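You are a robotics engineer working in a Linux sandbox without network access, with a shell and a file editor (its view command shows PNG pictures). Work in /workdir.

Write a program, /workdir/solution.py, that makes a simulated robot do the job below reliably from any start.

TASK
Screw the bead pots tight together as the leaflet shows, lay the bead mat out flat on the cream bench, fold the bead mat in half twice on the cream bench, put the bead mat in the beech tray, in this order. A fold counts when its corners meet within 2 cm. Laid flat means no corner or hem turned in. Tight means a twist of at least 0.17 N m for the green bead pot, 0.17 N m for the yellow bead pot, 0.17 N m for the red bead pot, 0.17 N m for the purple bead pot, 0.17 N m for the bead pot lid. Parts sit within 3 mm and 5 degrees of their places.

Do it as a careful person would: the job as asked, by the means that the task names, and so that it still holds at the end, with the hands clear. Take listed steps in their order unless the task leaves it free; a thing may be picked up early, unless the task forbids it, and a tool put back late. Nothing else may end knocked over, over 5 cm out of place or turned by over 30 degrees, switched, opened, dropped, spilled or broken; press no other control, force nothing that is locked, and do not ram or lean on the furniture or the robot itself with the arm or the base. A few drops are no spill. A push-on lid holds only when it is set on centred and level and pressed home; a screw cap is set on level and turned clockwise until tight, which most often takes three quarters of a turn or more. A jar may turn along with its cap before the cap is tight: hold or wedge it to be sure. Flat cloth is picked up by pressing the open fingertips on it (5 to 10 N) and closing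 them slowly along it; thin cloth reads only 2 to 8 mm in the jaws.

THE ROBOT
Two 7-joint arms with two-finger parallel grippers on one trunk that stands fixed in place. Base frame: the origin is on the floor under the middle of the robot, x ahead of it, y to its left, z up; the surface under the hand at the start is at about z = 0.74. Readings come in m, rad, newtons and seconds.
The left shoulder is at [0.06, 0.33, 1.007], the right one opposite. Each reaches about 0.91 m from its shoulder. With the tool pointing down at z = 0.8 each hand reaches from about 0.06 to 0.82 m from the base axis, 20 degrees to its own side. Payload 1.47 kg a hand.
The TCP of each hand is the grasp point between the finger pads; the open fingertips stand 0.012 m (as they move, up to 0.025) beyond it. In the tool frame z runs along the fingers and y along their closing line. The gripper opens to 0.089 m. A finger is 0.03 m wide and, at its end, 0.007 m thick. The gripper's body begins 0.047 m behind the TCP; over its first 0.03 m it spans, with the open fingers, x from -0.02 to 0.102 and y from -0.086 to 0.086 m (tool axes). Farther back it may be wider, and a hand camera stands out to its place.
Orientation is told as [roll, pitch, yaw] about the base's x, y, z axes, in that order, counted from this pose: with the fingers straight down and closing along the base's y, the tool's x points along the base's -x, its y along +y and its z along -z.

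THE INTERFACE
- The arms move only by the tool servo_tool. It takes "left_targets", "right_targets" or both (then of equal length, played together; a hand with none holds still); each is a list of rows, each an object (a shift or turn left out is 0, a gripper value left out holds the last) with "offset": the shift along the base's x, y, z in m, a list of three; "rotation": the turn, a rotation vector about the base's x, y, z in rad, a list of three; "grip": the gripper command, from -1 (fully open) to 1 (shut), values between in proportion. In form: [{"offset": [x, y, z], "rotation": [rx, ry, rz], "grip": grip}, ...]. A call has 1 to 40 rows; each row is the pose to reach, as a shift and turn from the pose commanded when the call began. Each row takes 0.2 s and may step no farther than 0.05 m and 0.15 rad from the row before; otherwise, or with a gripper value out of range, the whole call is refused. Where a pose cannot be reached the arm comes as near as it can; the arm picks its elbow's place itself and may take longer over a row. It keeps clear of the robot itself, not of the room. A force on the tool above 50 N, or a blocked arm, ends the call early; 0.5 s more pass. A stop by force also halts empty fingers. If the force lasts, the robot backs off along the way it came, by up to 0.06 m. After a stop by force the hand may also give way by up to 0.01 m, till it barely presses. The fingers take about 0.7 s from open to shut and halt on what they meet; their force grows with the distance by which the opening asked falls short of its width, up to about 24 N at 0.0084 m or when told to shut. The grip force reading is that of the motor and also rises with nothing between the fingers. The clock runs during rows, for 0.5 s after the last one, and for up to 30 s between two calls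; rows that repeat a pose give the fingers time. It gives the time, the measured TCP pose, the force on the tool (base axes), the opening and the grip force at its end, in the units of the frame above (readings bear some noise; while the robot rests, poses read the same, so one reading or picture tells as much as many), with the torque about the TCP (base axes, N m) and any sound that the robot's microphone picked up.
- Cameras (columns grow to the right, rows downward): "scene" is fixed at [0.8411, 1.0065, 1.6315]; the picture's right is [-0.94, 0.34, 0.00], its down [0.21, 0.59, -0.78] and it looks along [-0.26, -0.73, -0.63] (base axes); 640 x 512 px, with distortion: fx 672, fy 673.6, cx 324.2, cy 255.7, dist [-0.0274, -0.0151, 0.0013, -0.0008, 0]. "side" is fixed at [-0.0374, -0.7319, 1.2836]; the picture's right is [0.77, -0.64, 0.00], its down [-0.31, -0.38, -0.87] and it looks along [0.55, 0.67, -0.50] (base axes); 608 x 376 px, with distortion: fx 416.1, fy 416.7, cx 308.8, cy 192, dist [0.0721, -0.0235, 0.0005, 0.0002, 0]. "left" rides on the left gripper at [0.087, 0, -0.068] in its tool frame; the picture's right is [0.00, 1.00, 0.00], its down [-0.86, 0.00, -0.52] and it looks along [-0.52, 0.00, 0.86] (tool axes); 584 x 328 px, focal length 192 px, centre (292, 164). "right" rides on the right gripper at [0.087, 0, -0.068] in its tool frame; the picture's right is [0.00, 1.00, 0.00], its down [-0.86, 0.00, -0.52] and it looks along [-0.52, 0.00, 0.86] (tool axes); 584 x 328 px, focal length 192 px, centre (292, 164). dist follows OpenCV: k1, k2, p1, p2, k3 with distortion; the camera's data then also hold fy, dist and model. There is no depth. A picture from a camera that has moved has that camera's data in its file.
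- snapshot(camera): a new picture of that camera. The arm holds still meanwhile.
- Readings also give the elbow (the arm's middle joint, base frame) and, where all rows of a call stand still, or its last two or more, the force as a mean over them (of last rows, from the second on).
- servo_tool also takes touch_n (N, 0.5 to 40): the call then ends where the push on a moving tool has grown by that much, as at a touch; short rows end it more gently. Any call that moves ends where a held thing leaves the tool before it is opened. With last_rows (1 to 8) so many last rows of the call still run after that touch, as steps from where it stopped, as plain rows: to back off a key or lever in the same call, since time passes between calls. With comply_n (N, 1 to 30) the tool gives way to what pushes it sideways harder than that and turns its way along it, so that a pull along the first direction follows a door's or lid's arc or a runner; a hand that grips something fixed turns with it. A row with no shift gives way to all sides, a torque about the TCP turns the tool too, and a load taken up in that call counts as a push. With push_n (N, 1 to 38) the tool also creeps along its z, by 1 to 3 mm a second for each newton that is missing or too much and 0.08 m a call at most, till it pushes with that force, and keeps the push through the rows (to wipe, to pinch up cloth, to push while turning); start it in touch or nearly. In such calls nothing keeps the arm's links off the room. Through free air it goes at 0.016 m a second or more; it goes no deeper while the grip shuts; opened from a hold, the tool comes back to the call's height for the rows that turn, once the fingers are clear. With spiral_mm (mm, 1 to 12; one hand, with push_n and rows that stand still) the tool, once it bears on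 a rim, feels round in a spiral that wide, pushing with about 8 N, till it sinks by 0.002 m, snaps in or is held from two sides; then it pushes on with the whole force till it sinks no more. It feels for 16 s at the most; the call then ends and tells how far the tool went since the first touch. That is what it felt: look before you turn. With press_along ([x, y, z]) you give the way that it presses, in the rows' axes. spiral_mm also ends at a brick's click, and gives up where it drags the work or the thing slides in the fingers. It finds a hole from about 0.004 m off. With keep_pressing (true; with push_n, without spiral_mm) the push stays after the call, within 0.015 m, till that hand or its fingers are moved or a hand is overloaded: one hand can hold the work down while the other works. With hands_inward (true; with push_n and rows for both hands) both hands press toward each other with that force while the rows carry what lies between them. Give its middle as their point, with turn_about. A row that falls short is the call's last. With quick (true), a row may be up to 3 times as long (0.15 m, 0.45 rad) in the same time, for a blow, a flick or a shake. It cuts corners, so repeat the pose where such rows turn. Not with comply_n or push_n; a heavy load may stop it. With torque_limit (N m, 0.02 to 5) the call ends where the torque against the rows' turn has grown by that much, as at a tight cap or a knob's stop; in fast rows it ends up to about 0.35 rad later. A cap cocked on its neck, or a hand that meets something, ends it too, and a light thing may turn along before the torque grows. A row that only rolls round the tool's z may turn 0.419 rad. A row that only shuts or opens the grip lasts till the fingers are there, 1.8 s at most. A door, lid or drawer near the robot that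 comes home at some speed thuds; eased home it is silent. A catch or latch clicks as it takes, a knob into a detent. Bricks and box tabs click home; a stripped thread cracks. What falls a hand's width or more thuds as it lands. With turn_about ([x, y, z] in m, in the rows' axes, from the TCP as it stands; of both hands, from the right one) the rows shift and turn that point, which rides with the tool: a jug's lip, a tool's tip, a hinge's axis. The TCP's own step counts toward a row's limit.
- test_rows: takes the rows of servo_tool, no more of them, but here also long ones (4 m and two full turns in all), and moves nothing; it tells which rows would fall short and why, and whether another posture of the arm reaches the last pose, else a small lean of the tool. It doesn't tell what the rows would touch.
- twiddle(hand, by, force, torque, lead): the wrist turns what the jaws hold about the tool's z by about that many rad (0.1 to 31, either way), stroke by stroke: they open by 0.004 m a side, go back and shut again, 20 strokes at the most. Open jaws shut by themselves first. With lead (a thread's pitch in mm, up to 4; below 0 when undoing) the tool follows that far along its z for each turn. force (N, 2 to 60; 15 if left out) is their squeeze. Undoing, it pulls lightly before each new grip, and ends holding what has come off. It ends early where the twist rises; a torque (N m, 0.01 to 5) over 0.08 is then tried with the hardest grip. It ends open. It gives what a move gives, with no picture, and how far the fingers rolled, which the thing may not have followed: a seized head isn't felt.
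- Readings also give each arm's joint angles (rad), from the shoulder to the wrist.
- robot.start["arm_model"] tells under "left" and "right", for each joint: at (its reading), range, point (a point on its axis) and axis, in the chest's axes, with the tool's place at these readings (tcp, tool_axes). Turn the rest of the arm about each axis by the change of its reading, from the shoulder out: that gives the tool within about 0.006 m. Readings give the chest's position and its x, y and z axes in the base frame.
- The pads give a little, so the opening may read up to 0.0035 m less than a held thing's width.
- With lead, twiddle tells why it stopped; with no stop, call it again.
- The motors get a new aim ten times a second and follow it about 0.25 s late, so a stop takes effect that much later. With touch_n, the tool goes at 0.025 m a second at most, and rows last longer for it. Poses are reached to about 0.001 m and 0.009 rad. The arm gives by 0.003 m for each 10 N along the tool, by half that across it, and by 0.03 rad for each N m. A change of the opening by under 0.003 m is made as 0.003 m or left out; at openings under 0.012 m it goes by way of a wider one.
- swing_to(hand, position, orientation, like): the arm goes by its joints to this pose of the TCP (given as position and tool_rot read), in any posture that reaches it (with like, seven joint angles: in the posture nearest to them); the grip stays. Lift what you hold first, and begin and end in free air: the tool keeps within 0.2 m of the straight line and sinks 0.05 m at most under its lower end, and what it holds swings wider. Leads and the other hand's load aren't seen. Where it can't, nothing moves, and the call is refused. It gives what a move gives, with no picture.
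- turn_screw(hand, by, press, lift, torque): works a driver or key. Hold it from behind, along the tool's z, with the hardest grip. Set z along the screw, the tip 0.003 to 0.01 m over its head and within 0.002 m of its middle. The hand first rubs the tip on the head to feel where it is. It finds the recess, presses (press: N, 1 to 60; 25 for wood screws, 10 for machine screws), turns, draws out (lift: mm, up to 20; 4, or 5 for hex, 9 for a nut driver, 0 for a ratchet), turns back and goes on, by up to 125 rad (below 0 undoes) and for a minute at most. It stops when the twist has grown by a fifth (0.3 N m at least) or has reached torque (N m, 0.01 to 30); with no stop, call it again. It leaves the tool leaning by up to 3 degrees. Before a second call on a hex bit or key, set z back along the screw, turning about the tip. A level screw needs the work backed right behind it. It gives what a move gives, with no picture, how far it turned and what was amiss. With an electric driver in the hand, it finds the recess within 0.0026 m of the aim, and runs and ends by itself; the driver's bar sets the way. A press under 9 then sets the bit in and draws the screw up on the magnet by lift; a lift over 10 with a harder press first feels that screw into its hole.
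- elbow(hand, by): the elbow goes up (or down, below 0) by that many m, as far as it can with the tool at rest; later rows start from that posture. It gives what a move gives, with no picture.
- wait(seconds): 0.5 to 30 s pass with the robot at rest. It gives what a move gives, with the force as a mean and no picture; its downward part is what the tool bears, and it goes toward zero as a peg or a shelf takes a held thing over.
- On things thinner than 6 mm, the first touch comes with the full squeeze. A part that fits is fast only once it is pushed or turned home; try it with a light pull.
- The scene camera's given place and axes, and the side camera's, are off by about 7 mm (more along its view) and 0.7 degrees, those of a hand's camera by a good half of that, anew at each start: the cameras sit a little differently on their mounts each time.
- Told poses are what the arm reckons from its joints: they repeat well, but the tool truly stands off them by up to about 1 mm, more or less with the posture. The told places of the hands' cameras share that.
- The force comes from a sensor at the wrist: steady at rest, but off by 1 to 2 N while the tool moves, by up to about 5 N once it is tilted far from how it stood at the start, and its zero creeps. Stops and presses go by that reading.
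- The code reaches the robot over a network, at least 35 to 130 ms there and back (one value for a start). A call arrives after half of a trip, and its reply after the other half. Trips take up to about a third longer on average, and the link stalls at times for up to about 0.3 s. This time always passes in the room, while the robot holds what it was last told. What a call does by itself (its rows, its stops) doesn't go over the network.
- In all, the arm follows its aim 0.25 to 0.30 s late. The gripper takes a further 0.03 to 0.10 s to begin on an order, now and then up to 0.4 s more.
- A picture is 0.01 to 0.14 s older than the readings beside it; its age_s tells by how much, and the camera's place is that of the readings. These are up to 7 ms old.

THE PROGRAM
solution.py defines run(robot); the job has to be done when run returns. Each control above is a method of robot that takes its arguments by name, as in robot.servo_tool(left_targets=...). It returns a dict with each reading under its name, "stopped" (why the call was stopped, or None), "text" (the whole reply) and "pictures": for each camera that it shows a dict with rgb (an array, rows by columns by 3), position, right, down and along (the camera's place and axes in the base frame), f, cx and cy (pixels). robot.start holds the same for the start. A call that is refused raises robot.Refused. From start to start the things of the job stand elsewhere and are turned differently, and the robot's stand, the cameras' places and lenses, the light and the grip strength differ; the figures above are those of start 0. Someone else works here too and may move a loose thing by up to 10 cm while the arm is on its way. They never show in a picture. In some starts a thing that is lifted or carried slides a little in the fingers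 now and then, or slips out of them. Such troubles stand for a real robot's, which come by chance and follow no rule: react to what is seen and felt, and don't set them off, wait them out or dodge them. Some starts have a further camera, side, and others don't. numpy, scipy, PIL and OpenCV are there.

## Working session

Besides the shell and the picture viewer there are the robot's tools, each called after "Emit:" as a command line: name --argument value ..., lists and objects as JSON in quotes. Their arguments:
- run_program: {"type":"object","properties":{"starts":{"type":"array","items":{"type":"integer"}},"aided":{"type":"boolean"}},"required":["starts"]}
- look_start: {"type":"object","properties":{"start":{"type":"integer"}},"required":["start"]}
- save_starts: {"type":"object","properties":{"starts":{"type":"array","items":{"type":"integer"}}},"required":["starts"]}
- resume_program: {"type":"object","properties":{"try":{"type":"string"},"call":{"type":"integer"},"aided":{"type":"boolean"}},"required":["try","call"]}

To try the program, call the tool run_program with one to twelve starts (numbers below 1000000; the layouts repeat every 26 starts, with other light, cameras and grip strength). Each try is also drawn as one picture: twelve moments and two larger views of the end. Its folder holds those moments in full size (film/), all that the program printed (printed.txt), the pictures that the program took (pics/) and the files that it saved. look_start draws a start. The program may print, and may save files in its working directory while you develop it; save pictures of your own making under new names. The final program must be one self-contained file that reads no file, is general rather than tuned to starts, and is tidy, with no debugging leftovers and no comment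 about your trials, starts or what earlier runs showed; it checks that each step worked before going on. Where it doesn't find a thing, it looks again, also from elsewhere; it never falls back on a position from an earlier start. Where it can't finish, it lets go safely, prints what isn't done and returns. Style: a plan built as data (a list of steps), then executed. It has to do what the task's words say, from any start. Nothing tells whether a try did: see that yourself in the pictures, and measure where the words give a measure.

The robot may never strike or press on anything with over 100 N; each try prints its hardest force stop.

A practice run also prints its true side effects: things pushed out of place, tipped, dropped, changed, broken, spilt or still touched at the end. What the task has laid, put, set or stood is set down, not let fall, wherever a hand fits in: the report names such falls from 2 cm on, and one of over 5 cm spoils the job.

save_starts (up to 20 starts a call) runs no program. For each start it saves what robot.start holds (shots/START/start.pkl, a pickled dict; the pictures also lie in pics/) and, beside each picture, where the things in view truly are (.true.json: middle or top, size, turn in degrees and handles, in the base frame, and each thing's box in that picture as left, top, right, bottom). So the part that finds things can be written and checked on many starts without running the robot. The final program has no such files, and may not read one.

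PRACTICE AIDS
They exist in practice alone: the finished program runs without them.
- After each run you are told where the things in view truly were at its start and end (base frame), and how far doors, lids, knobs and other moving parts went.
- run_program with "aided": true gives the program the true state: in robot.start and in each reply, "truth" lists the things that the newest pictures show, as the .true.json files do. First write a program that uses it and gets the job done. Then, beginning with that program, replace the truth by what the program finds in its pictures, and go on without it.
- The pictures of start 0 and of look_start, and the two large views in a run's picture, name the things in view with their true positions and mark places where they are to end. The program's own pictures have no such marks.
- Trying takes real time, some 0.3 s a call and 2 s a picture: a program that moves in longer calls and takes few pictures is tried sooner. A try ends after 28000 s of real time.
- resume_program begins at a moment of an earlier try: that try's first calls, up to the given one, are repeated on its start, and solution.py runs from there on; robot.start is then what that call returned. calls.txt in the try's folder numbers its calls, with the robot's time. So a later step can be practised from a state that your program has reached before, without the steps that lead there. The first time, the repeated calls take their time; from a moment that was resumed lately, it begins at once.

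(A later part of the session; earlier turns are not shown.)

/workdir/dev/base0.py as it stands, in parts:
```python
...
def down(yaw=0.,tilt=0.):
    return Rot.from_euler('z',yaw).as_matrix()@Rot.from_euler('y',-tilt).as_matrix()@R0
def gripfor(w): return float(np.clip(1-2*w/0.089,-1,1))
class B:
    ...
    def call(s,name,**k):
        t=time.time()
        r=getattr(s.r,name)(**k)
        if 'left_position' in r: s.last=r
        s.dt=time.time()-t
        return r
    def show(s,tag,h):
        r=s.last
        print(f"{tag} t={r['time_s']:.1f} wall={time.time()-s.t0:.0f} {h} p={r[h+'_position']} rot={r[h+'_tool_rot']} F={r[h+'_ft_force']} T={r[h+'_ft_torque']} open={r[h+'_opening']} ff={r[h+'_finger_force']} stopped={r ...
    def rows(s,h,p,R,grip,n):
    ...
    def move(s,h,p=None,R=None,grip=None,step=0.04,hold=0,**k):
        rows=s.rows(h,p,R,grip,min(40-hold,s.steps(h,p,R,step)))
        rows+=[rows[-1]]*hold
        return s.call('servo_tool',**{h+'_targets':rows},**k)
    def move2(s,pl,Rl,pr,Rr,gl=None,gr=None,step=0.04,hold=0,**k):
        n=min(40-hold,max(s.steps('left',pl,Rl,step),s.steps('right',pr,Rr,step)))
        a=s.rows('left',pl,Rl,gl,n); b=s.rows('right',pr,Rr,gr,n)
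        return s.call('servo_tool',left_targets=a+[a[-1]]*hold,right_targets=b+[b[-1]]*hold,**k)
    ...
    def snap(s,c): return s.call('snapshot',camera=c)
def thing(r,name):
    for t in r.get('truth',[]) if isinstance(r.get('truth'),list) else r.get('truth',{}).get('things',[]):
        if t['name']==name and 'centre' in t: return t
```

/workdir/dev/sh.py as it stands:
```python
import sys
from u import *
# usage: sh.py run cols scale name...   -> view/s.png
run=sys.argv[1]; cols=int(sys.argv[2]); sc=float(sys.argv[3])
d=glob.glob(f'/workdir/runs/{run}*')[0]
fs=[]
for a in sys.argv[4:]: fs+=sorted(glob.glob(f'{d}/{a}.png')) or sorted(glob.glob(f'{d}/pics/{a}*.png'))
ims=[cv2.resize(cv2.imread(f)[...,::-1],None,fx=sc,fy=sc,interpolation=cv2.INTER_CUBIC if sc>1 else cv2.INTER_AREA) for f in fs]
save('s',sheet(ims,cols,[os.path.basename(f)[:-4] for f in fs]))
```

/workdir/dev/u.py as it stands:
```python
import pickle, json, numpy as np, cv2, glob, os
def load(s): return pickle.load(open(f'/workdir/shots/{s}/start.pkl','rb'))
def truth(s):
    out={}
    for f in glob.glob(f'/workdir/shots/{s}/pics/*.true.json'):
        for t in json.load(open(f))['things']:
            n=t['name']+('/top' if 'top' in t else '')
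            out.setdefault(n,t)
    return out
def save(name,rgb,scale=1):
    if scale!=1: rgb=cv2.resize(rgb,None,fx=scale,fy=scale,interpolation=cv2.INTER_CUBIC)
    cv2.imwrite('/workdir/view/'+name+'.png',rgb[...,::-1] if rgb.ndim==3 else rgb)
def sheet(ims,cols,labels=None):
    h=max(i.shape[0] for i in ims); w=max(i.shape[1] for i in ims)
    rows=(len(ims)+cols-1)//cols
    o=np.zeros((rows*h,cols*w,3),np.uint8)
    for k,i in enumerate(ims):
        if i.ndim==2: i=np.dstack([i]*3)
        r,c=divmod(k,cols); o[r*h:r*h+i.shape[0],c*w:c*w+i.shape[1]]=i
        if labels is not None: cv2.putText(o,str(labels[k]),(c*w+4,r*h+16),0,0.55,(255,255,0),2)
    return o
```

```bash
cd /workdir; ls runs; cat runs/005*/printed.txt | cut -c1-330 | head -32
```

```text
003_start5
004_start11
005_start11
start t=25.8 wall=0 right p=[0.6372, -0.0419, 0.7978] rot=[-0.004, -0.003, 0.88] F=[-2.1, -1.8, 13.8] T=[0.04, 0.06, 0.03] open=0.0496 ff=27.7 stopped=None pics=[]
open t=27.6 wall=1 right p=[0.6372, -0.042, 0.7978] rot=[-0.004, -0.003, 0.88] F=[0.2, 0.0, -0.1] T=[-0.01, 0.03, 0.0] open=0.0696 ff=0.0 stopped=None pics=[]
back t=29.8 wall=3 right p=[0.6343, -0.0416, 0.7878] rot=[0.0, 0.002, -2.196] F=[0.2, -0.1, 0.0] T=[0.01, 0.03, -0.01] open=0.0696 ff=0.0 stopped=None pics=[]
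back t=31.0 wall=4 right p=[0.6377, -0.0404, 0.7962] rot=[0.0, 0.002, -2.201] F=[0.2, 0.3, 0.0] T=[-0.04, 0.03, -0.01] open=0.0696 ff=0.0 stopped=None pics=[]
shut t=32.7 wall=5 right p=[0.6376, -0.0404, 0.7962] rot=[0.0, 0.0, -2.203] F=[0.1, 0.3, 0.0] T=[-0.03, 0.02, -0.01] open=0.0496 ff=28.0 stopped=None pics=[]
    [('gree', [0.638, -0.04, 0.782], -10.0, 0, [0.767, 0.798]), ('blue', [0.638, -0.04, 0.756], 78.0, 0, [0.74, 0.771])]
turn t=33.9 wall=8 right p=[0.6412, -0.0393, 0.7961] rot=[0.001, 0.009, -2.499] F=[-1.7, -1.5, 15.6] T=[-0.03, 0.05, 0.03] open=0.0496 ff=27.9 stopped=None pics=[]
    [('gree', [0.641, -0.039, 0.782], -27.0, 0, [0.766, 0.797]), ('blue', [0.641, -0.039, 0.755], 72.0, 0, [0.74, 0.771])]
turn t=35.2 wall=10 right p=[0.6414, -0.0393, 0.7959] rot=[0.002, 0.009, -2.796] F=[-5.3, -2.5, 20.8] T=[-0.1, 0.15, 0.04] open=0.0496 ff=27.8 stopped=None pics=[]
    [('gree', [0.641, -0.039, 0.782], -44.0, 0, [0.766, 0.797]), ('blue', [0.641, -0.039, 0.755], 72.0, 0, [0.74, 0.771])]
turn t=36.4 wall=12 right p=[0.643, -0.0384, 0.7957] rot=[-0.003, 0.016, -3.094] F=[-0.3, -0.3, 18.0] T=[-0.13, -0.03, 0.13] open=0.0496 ff=27.9 stopped=None pics=[]
    [('gree', [0.643, -0.038, 0.782], -61.0, 0, [0.766, 0.797]), ('blue', [0.643, -0.038, 0.755], 64.0, 0, [0.74, 0.771])]
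turn t=37.6 wall=14 right p=[0.6433, -0.0386, 0.7949] rot=[-0.008, 0.016, 2.887] F=[1.2, 0.0, 19.7] T=[-0.17, 0.05, 0.15] open=0.0491 ff=27.8 stopped=None pics=[]
    [('gree', [0.644, -0.038, 0.782], -78.0, 0, [0.766, 0.797]), ('blue', [0.644, -0.038, 0.755], 51.0, 0, [0.74, 0.771])]
turn t=38.9 wall=16 right p=[0.6436, -0.0392, 0.7945] rot=[-0.012, 0.014, 2.587] F=[0.8, -1.2, 20.3] T=[-0.2, 0.02, 0.16] open=0.0491 ff=27.8 stopped=None pics=[]
    [('gree', [0.644, -0.039, 0.782], -95.0, 0, [0.766, 0.797]), ('blue', [0.644, -0.039, 0.755], 34.0, 0, [0.74, 0.771])]
turn t=40.1 wall=18 right p=[0.6431, -0.0399, 0.794] rot=[-0.012, 0.007, 2.286] F=[-0.8, -1.6, 20.4] T=[-0.31, 0.15, 0.14] open=0.0491 ff=27.8 stopped=None pics=[]
    [('gree', [0.643, -0.039, 0.782], -112.0, 0, [0.766, 0.797]), ('blue', [0.644, -0.039, 0.755], 18.0, 0, [0.74, 0.771])]
turn t=41.3 wall=20 right p=[0.6429, -0.0407, 0.7935] rot=[-0.014, 0.003, 1.99] F=[-1.0, -2.8, 20.6] T=[-0.07, 0.24, 0.16] open=0.0496 ff=27.8 stopped=None pics=[]
    [('gree', [0.643, -0.04, 0.782], -129.0, 0, [0.766, 0.797]), ('blue', [0.643, -0.04, 0.755], 1.0, 0, [0.74, 0.771])]
turn t=42.5 wall=22 right p=[0.6418, -0.0404, 0.7931] rot=[-0.012, 0.002, 1.688] F=[-2.7, -2.2, 18.1] T=[-0.09, 0.17, 0.12] open=0.0496 ff=27.5 stopped=None pics=[]
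    [('gree', [0.642, -0.04, 0.782], -146.0, 0, [0.766, 0.797]), ('blue', [0.642, -0.04, 0.755], -16.0, 0, [0.74, 0.771])]
turn t=43.8 wall=24 right p=[0.6419, -0.0401, 0.7929] rot=[-0.012, -0.007, 1.391] F=[0.1, -1.2, 18.4] T=[-0.09, 0.19, 0.15] open=0.0496 ff=28.4 stopped=None pics=[]
    [('gree', [0.642, -0.039, 0.782], -163.0, 0, [0.766, 0.797]), ('blue', [0.642, -0.039, 0.755], -33.0, 0, [0.74, 0.771])]
turn t=45.0 wall=26 right p=[0.6426, -0.0394, 0.7929] rot=[-0.008, -0.011, 1.089] F=[-1.0, -1.2, 19.5] T=[-0.03, 0.21, 0.17] open=0.0496 ff=27.8 stopped=None pics=[]
    [('gree', [0.643, -0.039, 0.782], -180.0, 0, [0.766, 0.797]), ('blue', [0.643, -0.039, 0.755], -50.0, 0, [0.74, 0.771])]
turn t=46.2 wall=28 right p=[0.6421, -0.0394, 0.7929] rot=[-0.007, -0.014, 0.793] F=[-0.9, -1.3, 19.2] T=[0.03, 0.19, 0.16] open=0.0496 ff=27.7 stopped=None pics=[]
    [('gree', [0.643, -0.039, 0.782], 163.0, 0, [0.766, 0.797]), ('blue', [0.643, -0.039, 0.755], -66.0, 0, [0.74, 0.771])]
turn t=47.5 wall=30 right p=[0.6418, -0.039, 0.7927] rot=[-0.003, -0.019, 0.492] F=[0.7, 0.3, 17.8] T=[0.02, 0.1, 0.13] open=0.0496 ff=27.9 stopped=None pics=[]
    [('gree', [0.642, -0.038, 0.782], 146.0, 0, [0.766, 0.797]), ('blue', [0.642, -0.038, 0.755], -83.0, 0, [0.74, 0.771])]
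time_s: 47.5
left_position: [0.3494, 0.3497, 0.9998]
```

```bash
cd /workdir; grep -o "stopped in row.*" runs/004*/printed.txt; cd dev; cat > a.py <<'E'
from u import *
def proj(p,P):
    d=np.array(P)-p['position']; z=d@p['along']
    return np.stack([p['cx']+p['f']*(d@p['right'])/z,p['cy']+p['f']*(d@p['down'])/z],-1)
ims=[]
for s in range(26):
    t=truth(s)['bead mat']; S=load(s); p=S['pictures']['left']
    im=cv2.resize(p['rgb'],None,fx=2,fy=2,interpolation=cv2.INTER_CUBIC)
    uv=proj(p,t['own_corners'])*2
    for k,q in enumerate(uv):
        cv2.circle(im,tuple(q.astype(int)),4,(255,0,0),1); cv2.putText(im,f"{k}:{(t['own_corners'][k][2]-.74)*1000:.0f}",tuple(q.astype(int)+4),0,.45,(255,255,255),1)
    c=(proj(p,t['centre'])*2).astype(int)
    im=cv2.copyMakeBorder(im,200,200,200,200,0)
    ims.append(im[c[1]+200-120:c[1]+200+120,c[0]+200-200:c[0]+200+200])
save('a',sheet(ims[:24],4,list(range(26))))
E
python3 a.py
```

```text
stopped in row 6 (right hand): the force on the tool changed by as much as was asked; the commanded pose now lies on the row's line, as far along as the tool got pics=[]
```

View /workdir/view/a.png

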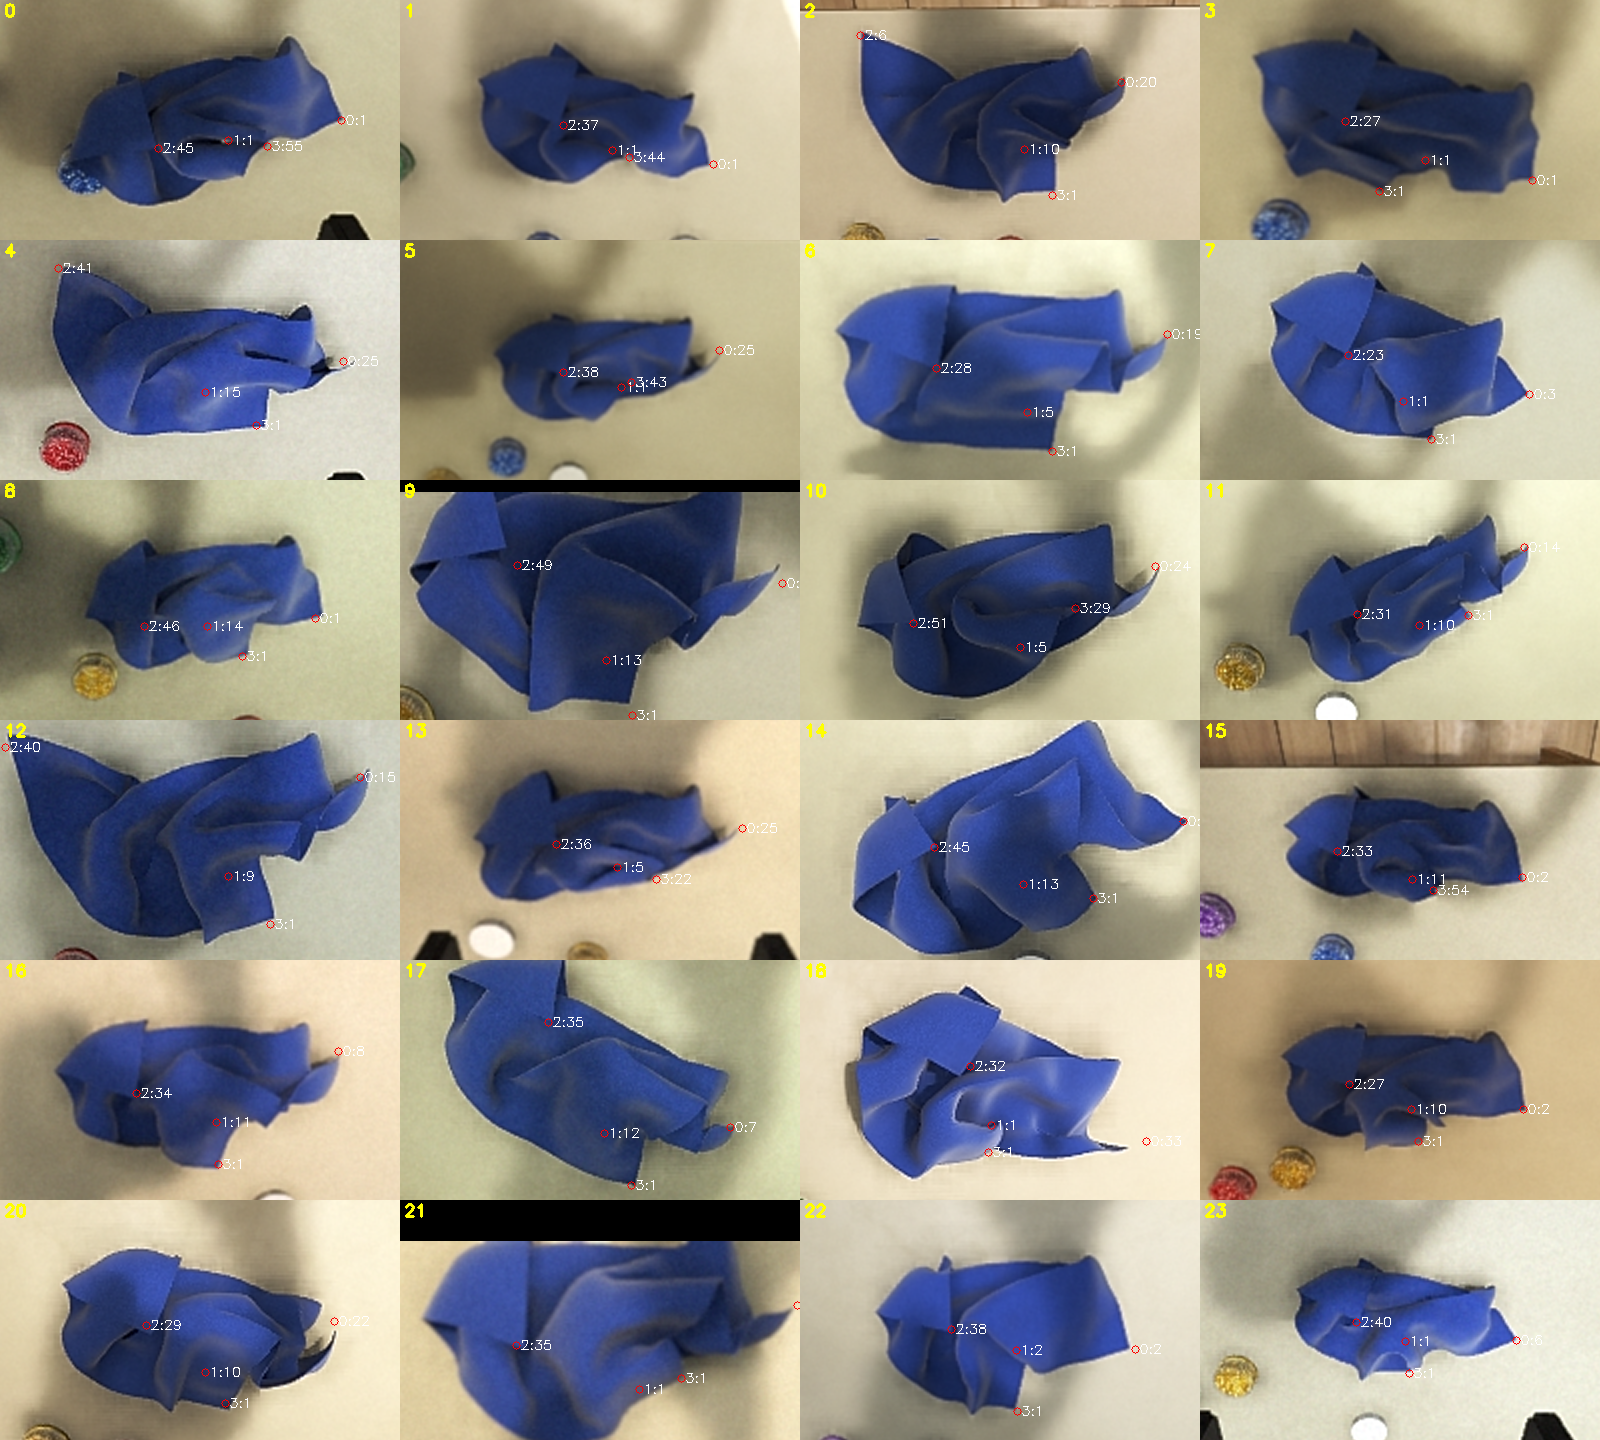

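```bash
cd /workdir; cat > solution.py <<'E'
import sys, os
exec(open('/workdir/dev/base0.py').read())
def mat(b,cam='scene'):
    r=b.snap(cam); t=thing(r,'bead mat')
    print('   ',t and {k:v for k,v in t.items() if k!='name'})
    return t
def run(robot):
    b=B(robot)
    t=thing(robot.start,'bead mat'); C=np.array(t['own_corners']); M=np.array(t['centre'])
    h='left'
    d=M[:2]-C[0,:2]; d/=np.linalg.norm(d)
    g=C[0,:2]+d*.02
    b.move2([g[0],g[1],.83],down(0),[.35,-.2,1.0],None,gl=gripfor(.05),hold=1); b.show('over',h); mat(b,'left')
    b.move(h,[g[0],g[1],.775],down(0),step=.02,hold=1); b.show('low',h)
    b.move(h,[g[0],g[1],.75],down(0),step=.004,touch_n=4); b.show('touch',h); mat(b,'left')
    rows=[{'grip':gripfor(.05)+(1-gripfor(.05))*i/8} for i in range(0,9)]+[{'grip':1}]*2
    b.call('servo_tool',left_targets=rows,push_n=7); b.show('pinch',h); mat(b,'left')
    b.move(h,[g[0],g[1],.83],down(0),step=.015); b.show('lift',h); mat(b,'left')
    b.move(h,[M[0],M[1]+.05,1.0],down(0),step=.025); b.show('lift',h); mat(b,'left'); mat(b)
    b.move(h,[M[0],M[1]+.05,1.2],down(0),step=.025); b.show('lift',h); mat(b,'left'); mat(b); mat(b,'side'); mat(b,'right')
    b.call('wait',seconds=2); b.show('wait',h); mat(b)
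    R=Rot.from_euler('z',np.pi/2).as_matrix()@down(0,.9)
    b.move('right',[M[0],M[1]-.3,.95],R); b.show('look','right'); mat(b,'right')
    b.move(h,[M[0],M[1]+.05,1.28],down(0),step=.025); b.show('lift',h); mat(b,'left'); mat(b); mat(b,'side'); mat(b,'right')
E
```

```text
(no output)
```

Emit:
run_program --starts '[22]' --aided true

```text
start 22: the program ran to its end; ended at 26 s after 26 calls; force stops 0; side effects: bm mat is still touched; picture: runs/006_start22/film.png
truly, at the start (base frame, m): blue bead pot middle [0.556, -0.064, 0.756], turned 85.0 degrees; green bead pot middle [0.535, -0.203, 0.756], turned 103.0 degrees; yellow bead pot middle [0.604, 0.233, 0.756], turned -150.0 degrees; red bead pot middle [0.469, -0.09, 0.756], turned 167.0 degrees; purple bead pot middle [0.525, 0.021, 0.756], turned -99.0 degrees; bead pot lid middle [0.536, 0.145, 0.747], turned -20.0 degrees; bead mat middle [0.373, 0.22, 0.755], its own corners [[0.402, 0.361, 0.742], [0.403, 0.237, 0.742], [0.378, 0.174, 0.778], [0.469, 0.24, 0.741]], 31% lying open; cream bench top [0.537, -0.09, 0.74], turned -90.0 degrees; beech tray top [0.418, -0.386, 0.745], turned -90.0 degrees; bead pot leaflet middle [0.73, -0.076, 0.873], turned -90.0 degrees; beech tray middle [0.418, -0.386, 0.752], turned -90.0 degrees
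truly, at the end (base frame, m): blue bead pot middle [0.556, -0.064, 0.756], turned 85.0 degrees; green bead pot middle [0.535, -0.203, 0.756], turned 103.0 degrees; yellow bead pot middle [0.604, 0.233, 0.756], turned -150.0 degrees; red bead pot middle [0.469, -0.09, 0.756], turned 167.0 degrees; purple bead pot middle [0.525, 0.021, 0.756], turned -99.0 degrees; bead pot lid middle [0.536, 0.145, 0.747], turned -20.0 degrees; bead mat middle [0.356, 0.261, 1.068], its own corners [[0.383, 0.271, 1.254], [0.284, 0.253, 0.965], [0.311, 0.173, 0.934], [0.391, 0.299, 1.032]], 14% lying open; cream bench top [0.537, -0.09, 0.74], turned -90.0 degrees; beech tray top [0.418, -0.386, 0.745], turned -90.0 degrees; beech tray middle [0.418, -0.386, 0.752], turned -90.0 degrees; bead pot leaflet middle [0.73, -0.076, 0.873], turned -90.0 degrees
3]], 'lies_open': 0.14}
    {'centre': [0.36, 0.261, 0.988], 'corners': [[0.304, 0.186, 0.852], [0.4, 0.197, 0.873], [0.396, 0.301, 0.953], [0.339, 0.325, 0.949]], 'top_z': 1.188, 'own_corners': [[0.384, 0.27, 1.174], [0.298, 0.252, 0.881], [0.304, 0.186, 0.852], [0.396, 0.301, 0.953]], 'lies_open': 0.13}
wait t=20.9 wall=43 left p=[0.3735, 0.2698, 1.1992] rot=[0.0, 0.0, -0.003] F=[-0.1, -0.1, -0.4] T=[0.01, -0.03, 0.0] open=0.0023 ff=26.2 stopped=None pics=[]
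    {'centre': [0.357, 0.26, 0.988], 'corners': [[0.304, 0.179, 0.853], [0.399, 0.198, 0.873], [0.365, 0.322, 0.954], [0.334, 0.324, 0.949]], 'top_z': 1.188, 'own_corners': [[0.384, 0.27, 1.174], [0.289, 0.25, 0.883], [0.304, 0.179, 0.853], [0.392, 0.301, 0.952]], 'lies_open': 0.14}
look t=23.9 wall=50 right p=[0.3686, -0.1007, 0.9601] rot=[0.157, -0.75, 1.188] F=[-0.3, 0.1, -0.2] T=[-0.01, -0.05, -0.03] open=0.0888 ff=0.0 stopped=None pics=[]
    {'centre': [0.357, 0.261, 0.988], 'corners': [[0.312, 0.173, 0.853], [0.405, 0.202, 0.872], [0.365, 0.323, 0.954], [0.333, 0.326, 0.949]], 'top_z': 1.188, 'own_corners': [[0.384, 0.271, 1.174], [0.287, 0.251, 0.884], [0.312, 0.173, 0.853], [0.391, 0.3, 0.952]], 'lies_open': 0.14}
lift t=25.4 wall=55 left p=[0.3728, 0.2704, 1.2799] rot=[-0.002, 0.0, -0.003] F=[-0.1, 0.0, -0.5] T=[0.0, -0.04, 0.0] open=0.0023 ff=26.6 stopped=None pics=[]
    {'centre': [0.355, 0.261, 1.068], 'corners': [[0.311, 0.172, 0.934], [0.403, 0.202, 0.953], [0.363, 0.323, 1.034], [0.283, 0.253, 0.965]], 'top_z': 1.269, 'own_corners': [[0.383, 0.271, 1.255], [0.283, 0.253, 0.965], [0.311, 0.172, 0.934], [0.389, 0.299, 1.032]], 'lies_open': 0.14}
    {'centre': [0.355, 0.261, 1.068], 'corners': [[0.311, 0.171, 0.935], [0.403, 0.202, 0.953], [0.363, 0.322, 1.034], [0.283, 0.254, 0.965]], 'top_z': 1.268, 'own_corners': [[0.383, 0.271, 1.254], [0.283, 0.254, 0.965], [0.311, 0.171, 0.935], [0.39, 0.3, 1.032]], 'lies_open': 0.14}
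    {'centre': [0.355, 0.261, 1.068], 'corners': [[0.311, 0.172, 0.934], [0.403, 0.202, 0.953], [0.364, 0.322, 1.034], [0.284, 0.253, 0.965]], 'top_z': 1.268, 'own_corners': [[0.383, 0.271, 1.254], [0.284, 0.253, 0.965], [0.311, 0.172, 0.934], [0.39, 0.299, 1.032]], 'lies_open': 0.14}
    {'centre': [0.355, 0.261, 1.068], 'corners': [[0.311, 0.172, 0.934], [0.403, 0.202, 0.953], [0.365, 0.322, 1.034], [0.284, 0.253, 0.965]], 'top_z': 1.268, 'own_corners': [[0.383, 0.271, 1.254], [0.284, 0.253, 0.965], [0.311, 0.172, 0.934], [0.39, 0.299, 1.033]], 'lies_open': 0.14}
```

```bash
cd /workdir; cat runs/006*/printed.txt | cut -c1-330 | head -32; cd dev; python3 sh.py 006 3 1 '0[0-9][1-9]_' '0[1-9]0_'
```

```text
over t=2.4 wall=2 left p=[0.3975, 0.3414, 0.8305] rot=[0.0, 0.0, 0.0] F=[0.1, 0.0, 0.2] T=[-0.01, 0.01, 0.0] open=0.0499 ff=0.0 stopped=None pics=[]
    {'centre': [0.373, 0.22, 0.755], 'corners': [[0.364, 0.098, 0.753], [0.453, 0.164, 0.754], [0.402, 0.361, 0.742], [0.317, 0.306, 0.741]], 'top_z': 0.786, 'own_corners': [[0.402, 0.361, 0.742], [0.403, 0.237, 0.742], [0.378, 0.174, 0.778], [0.469, 0.24, 0.741]], 'lies_open': 0.31}
low t=4.0 wall=5 left p=[0.3984, 0.3419, 0.7743] rot=[0.0, -0.002, 0.0] F=[0.1, 0.0, 0.1] T=[-0.01, 0.0, 0.0] open=0.0499 ff=0.0 stopped=None pics=[]
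touch t=5.6 wall=7 left p=[0.3992, 0.3415, 0.7648] rot=[-0.002, -0.003, 0.0] F=[-0.2, 0.1, 2.5] T=[-0.07, -0.02, -0.01] open=0.0499 ff=0.2 stopped=stopped in row 5 (left hand): the force on the tool changed by as much as was asked; the commanded pose now lies on the row's line, as far along as the tool got pics=[]
    {'centre': [0.374, 0.221, 0.754], 'corners': [[0.364, 0.098, 0.753], [0.465, 0.193, 0.772], [0.406, 0.363, 0.742], [0.318, 0.307, 0.741]], 'top_z': 0.786, 'own_corners': [[0.406, 0.363, 0.742], [0.405, 0.238, 0.741], [0.378, 0.174, 0.777], [0.47, 0.241, 0.741]], 'lies_open': 0.32}
pinch t=11.5 wall=21 left p=[0.3997, 0.3413, 0.7664] rot=[-0.005, 0.003, -0.002] F=[-0.9, 0.6, 6.3] T=[-0.05, -0.01, -0.01] open=0.0023 ff=26.2 stopped=None pics=[]
    {'centre': [0.377, 0.225, 0.753], 'corners': [[0.448, 0.136, 0.754], [0.485, 0.265, 0.741], [0.332, 0.325, 0.741], [0.362, 0.098, 0.752]], 'top_z': 0.786, 'own_corners': [[0.409, 0.342, 0.741], [0.405, 0.238, 0.745], [0.379, 0.173, 0.778], [0.485, 0.265, 0.741]], 'lies_open': 0.35}
lift t=13.2 wall=25 left p=[0.3973, 0.3415, 0.8297] rot=[0.003, 0.002, -0.001] F=[-0.3, 0.1, -0.3] T=[-0.03, -0.04, -0.01] open=0.0023 ff=25.6 stopped=None pics=[]
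    {'centre': [0.378, 0.227, 0.759], 'corners': [[0.448, 0.136, 0.754], [0.486, 0.267, 0.741], [0.363, 0.35, 0.811], [0.362, 0.097, 0.752]], 'top_z': 0.818, 'own_corners': [[0.407, 0.342, 0.804], [0.405, 0.238, 0.744], [0.378, 0.173, 0.779], [0.486, 0.267, 0.741]], 'lies_open': 0.34}
lift t=15.5 wall=31 left p=[0.3717, 0.2699, 1.0005] rot=[0.004, -0.003, 0.005] F=[-0.1, 0.1, -0.4] T=[-0.02, -0.01, -0.02] open=0.0023 ff=25.4 stopped=None pics=[]
    {'centre': [0.356, 0.23, 0.813], 'corners': [[0.34, 0.122, 0.761], [0.39, 0.121, 0.744], [0.393, 0.334, 0.76], [0.335, 0.294, 0.788]], 'top_z': 0.989, 'own_corners': [[0.382, 0.271, 0.975], [0.406, 0.256, 0.741], [0.36, 0.176, 0.782], [0.393, 0.334, 0.76]], 'lies_open': 0.19}
    {'centre': [0.356, 0.23, 0.813], 'corners': [[0.34, 0.122, 0.761], [0.39, 0.121, 0.744], [0.392, 0.337, 0.76], [0.335, 0.294, 0.788]], 'top_z': 0.989, 'own_corners': [[0.382, 0.271, 0.975], [0.406, 0.256, 0.741], [0.36, 0.176, 0.782], [0.392, 0.337, 0.76]], 'lies_open': 0.19}
lift t=18.1 wall=36 left p=[0.3736, 0.2699, 1.1994] rot=[-0.002, 0.002, -0.003] F=[0.0, 0.1, -0.3] T=[-0.02, -0.01, 0.0] open=0.0023 ff=26.0 stopped=None pics=[]
    {'centre': [0.354, 0.268, 0.988], 'corners': [[0.313, 0.177, 0.853], [0.404, 0.213, 0.87], [0.348, 0.335, 0.955], [0.267, 0.309, 0.892]], 'top_z': 1.188, 'own_corners': [[0.384, 0.27, 1.174], [0.267, 0.309, 0.892], [0.313, 0.177, 0.853], [0.387, 0.3, 0.952]], 'lies_open': 0.14}
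    {'centre': [0.356, 0.267, 0.988], 'corners': [[0.31, 0.18, 0.852], [0.403, 0.209, 0.871], [0.351, 0.335, 0.955], [0.274, 0.295, 0.888]], 'top_z': 1.188, 'own_corners': [[0.384, 0.27, 1.174], [0.274, 0.295, 0.888], [0.31, 0.18, 0.852], [0.391, 0.302, 0.952]], 'lies_open': 0.14}
    {'centre': [0.358, 0.264, 0.988], 'corners': [[0.307, 0.183, 0.852], [0.402, 0.203, 0.872], [0.368, 0.325, 0.955], [0.285, 0.273, 0.884]], 'top_z': 1.188, 'own_corners': [[0.384, 0.27, 1.174], [0.285, 0.273, 0.884], [0.307, 0.183, 0.852], [0.394, 0.301, 0.953]], 'lies_open': 0.14}
    {'centre': [0.36, 0.261, 0.988], 'corners': [[0.304, 0.186, 0.852], [0.4, 0.197, 0.873], [0.396, 0.301, 0.953], [0.339, 0.325, 0.949]], 'top_z': 1.188, 'own_corners': [[0.384, 0.27, 1.174], [0.298, 0.252, 0.881], [0.304, 0.186, 0.852], [0.396, 0.301, 0.953]], 'lies_open': 0.13}
wait t=20.9 wall=43 left p=[0.3735, 0.2698, 1.1992] rot=[0.0, 0.0, -0.003] F=[-0.1, -0.1, -0.4] T=[0.01, -0.03, 0.0] open=0.0023 ff=26.2 stopped=None pics=[]
    {'centre': [0.357, 0.26, 0.988], 'corners': [[0.304, 0.179, 0.853], [0.399, 0.198, 0.873], [0.365, 0.322, 0.954], [0.334, 0.324, 0.949]], 'top_z': 1.188, 'own_corners': [[0.384, 0.27, 1.174], [0.289, 0.25, 0.883], [0.304, 0.179, 0.853], [0.392, 0.301, 0.952]], 'lies_open': 0.14}
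look t=23.9 wall=50 right p=[0.3686, -0.1007, 0.9601] rot=[0.157, -0.75, 1.188] F=[-0.3, 0.1, -0.2] T=[-0.01, -0.05, -0.03] open=0.0888 ff=0.0 stopped=None pics=[]
    {'centre': [0.357, 0.261, 0.988], 'corners': [[0.312, 0.173, 0.853], [0.405, 0.202, 0.872], [0.365, 0.323, 0.954], [0.333, 0.326, 0.949]], 'top_z': 1.188, 'own_corners': [[0.384, 0.271, 1.174], [0.287, 0.251, 0.884], [0.312, 0.173, 0.853], [0.391, 0.3, 0.952]], 'lies_open': 0.14}
lift t=25.4 wall=55 left p=[0.3728, 0.2704, 1.2799] rot=[-0.002, 0.0, -0.003] F=[-0.1, 0.0, -0.5] T=[0.0, -0.04, 0.0] open=0.0023 ff=26.6 stopped=None pics=[]
    {'centre': [0.355, 0.261, 1.068], 'corners': [[0.311, 0.172, 0.934], [0.403, 0.202, 0.953], [0.363, 0.323, 1.034], [0.283, 0.253, 0.965]], 'top_z': 1.269, 'own_corners': [[0.383, 0.271, 1.255], [0.283, 0.253, 0.965], [0.311, 0.172, 0.934], [0.389, 0.299, 1.032]], 'lies_open': 0.14}
    {'centre': [0.355, 0.261, 1.068], 'corners': [[0.311, 0.171, 0.935], [0.403, 0.202, 0.953], [0.363, 0.322, 1.034], [0.283, 0.254, 0.965]], 'top_z': 1.268, 'own_corners': [[0.383, 0.271, 1.254], [0.283, 0.254, 0.965], [0.311, 0.171, 0.935], [0.39, 0.3, 1.032]], 'lies_open': 0.14}
    {'centre': [0.355, 0.261, 1.068], 'corners': [[0.311, 0.172, 0.934], [0.403, 0.202, 0.953], [0.364, 0.322, 1.034], [0.284, 0.253, 0.965]], 'top_z': 1.268, 'own_corners': [[0.383, 0.271, 1.254], [0.284, 0.253, 0.965], [0.311, 0.172, 0.934], [0.39, 0.299, 1.032]], 'lies_open': 0.14}
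    {'centre': [0.355, 0.261, 1.068], 'corners': [[0.311, 0.172, 0.934], [0.403, 0.202, 0.953], [0.365, 0.322, 1.034], [0.284, 0.253, 0.965]], 'top_z': 1.268, 'own_corners': [[0.383, 0.271, 1.254], [0.284, 0.253, 0.965], [0.311, 0.172, 0.934], [0.39, 0.299, 1.033]], 'lies_open': 0.14}
```

View /workdir/view/s.png

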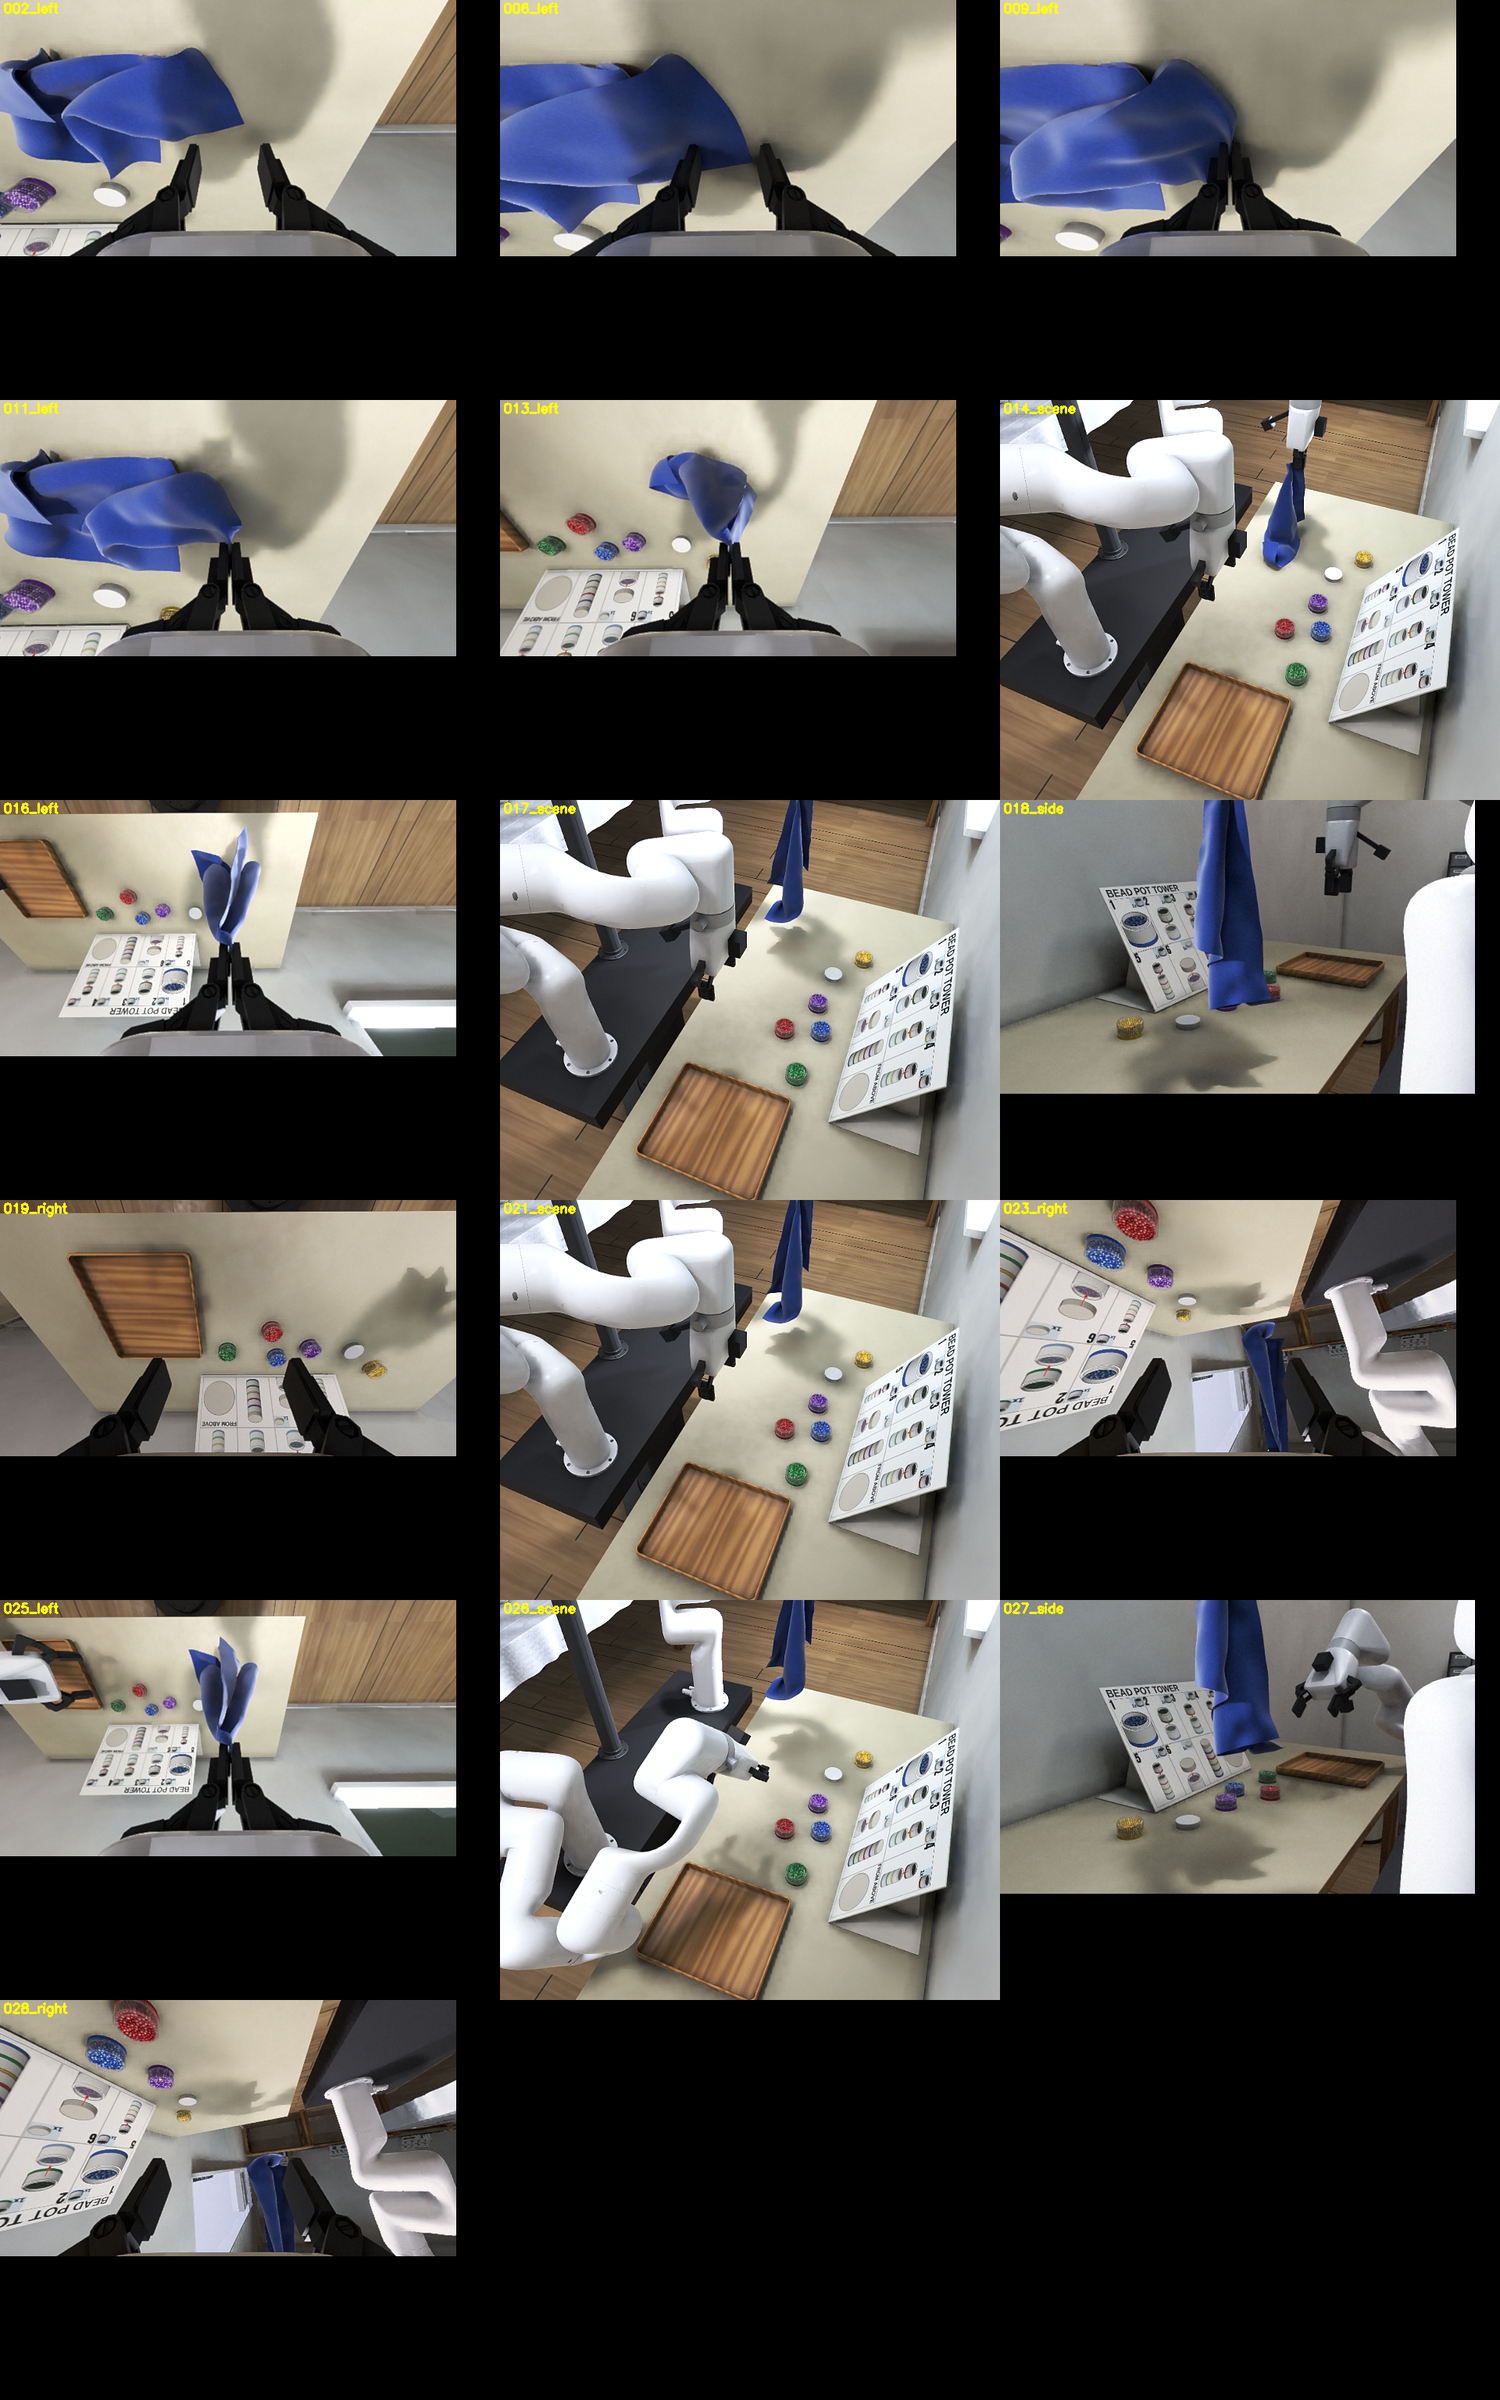

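```bash
cd /workdir/dev; cat >> u.py <<'E'
def proj(p,P):
    d=np.array(P,float)-p['position']; z=d@p['along']
    x=(d@p['right'])/z; y=(d@p['down'])/z
    if 'dist' in p:
        k1,k2,p1,p2,k3=p['dist']; r=x*x+y*y; s=1+k1*r+k2*r*r+k3*r**3
        x,y=x*s+2*p1*x*y+p2*(r+2*x*x),y*s+p1*(r+2*y*y)+2*p2*x*y
    return np.stack([p['cx']+p['f']*x,p['cy']+p.get('fy',p['f'])*y],-1)
def loadpic(f):
    f=f[:-4] if f.endswith('.png') else f
    p=json.load(open(f+'.json'))
    for k in('position','right','down','along','dist'):
        if k in p: p[k]=np.array(p[k])
    p['rgb']=np.ascontiguousarray(cv2.imread(f+'.png')[...,::-1]); return p
E
cat > a.py <<'E'
from u import *
ims=[]
for s in range(40):
    t=truth(s); S=load(s); c=t['cream bench/top']['top']
    L=t.get('bead pot leaflet'); x,y=(L['centre'][:2] if L else (c[0]+.19,c[1]))
    best=None
    for cam in('scene','side'):
        p=S['pictures'][cam]
        v,w=np.meshgrid(np.linspace(.05,-.17,110),np.linspace(.62,-.05,100))
        P=np.stack([x-.097+w*.16,y+v,.74+w*.265],-1)
        uv=proj(p,P).astype(np.float32)
        im=cv2.remap(p['rgb'],uv[...,0],uv[...,1],cv2.INTER_CUBIC)
        ims.append(im)
save('a',sheet(ims,16,[k//2 for k in range(80)]))
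E
python3 a.py
```

```text
(no output)
```

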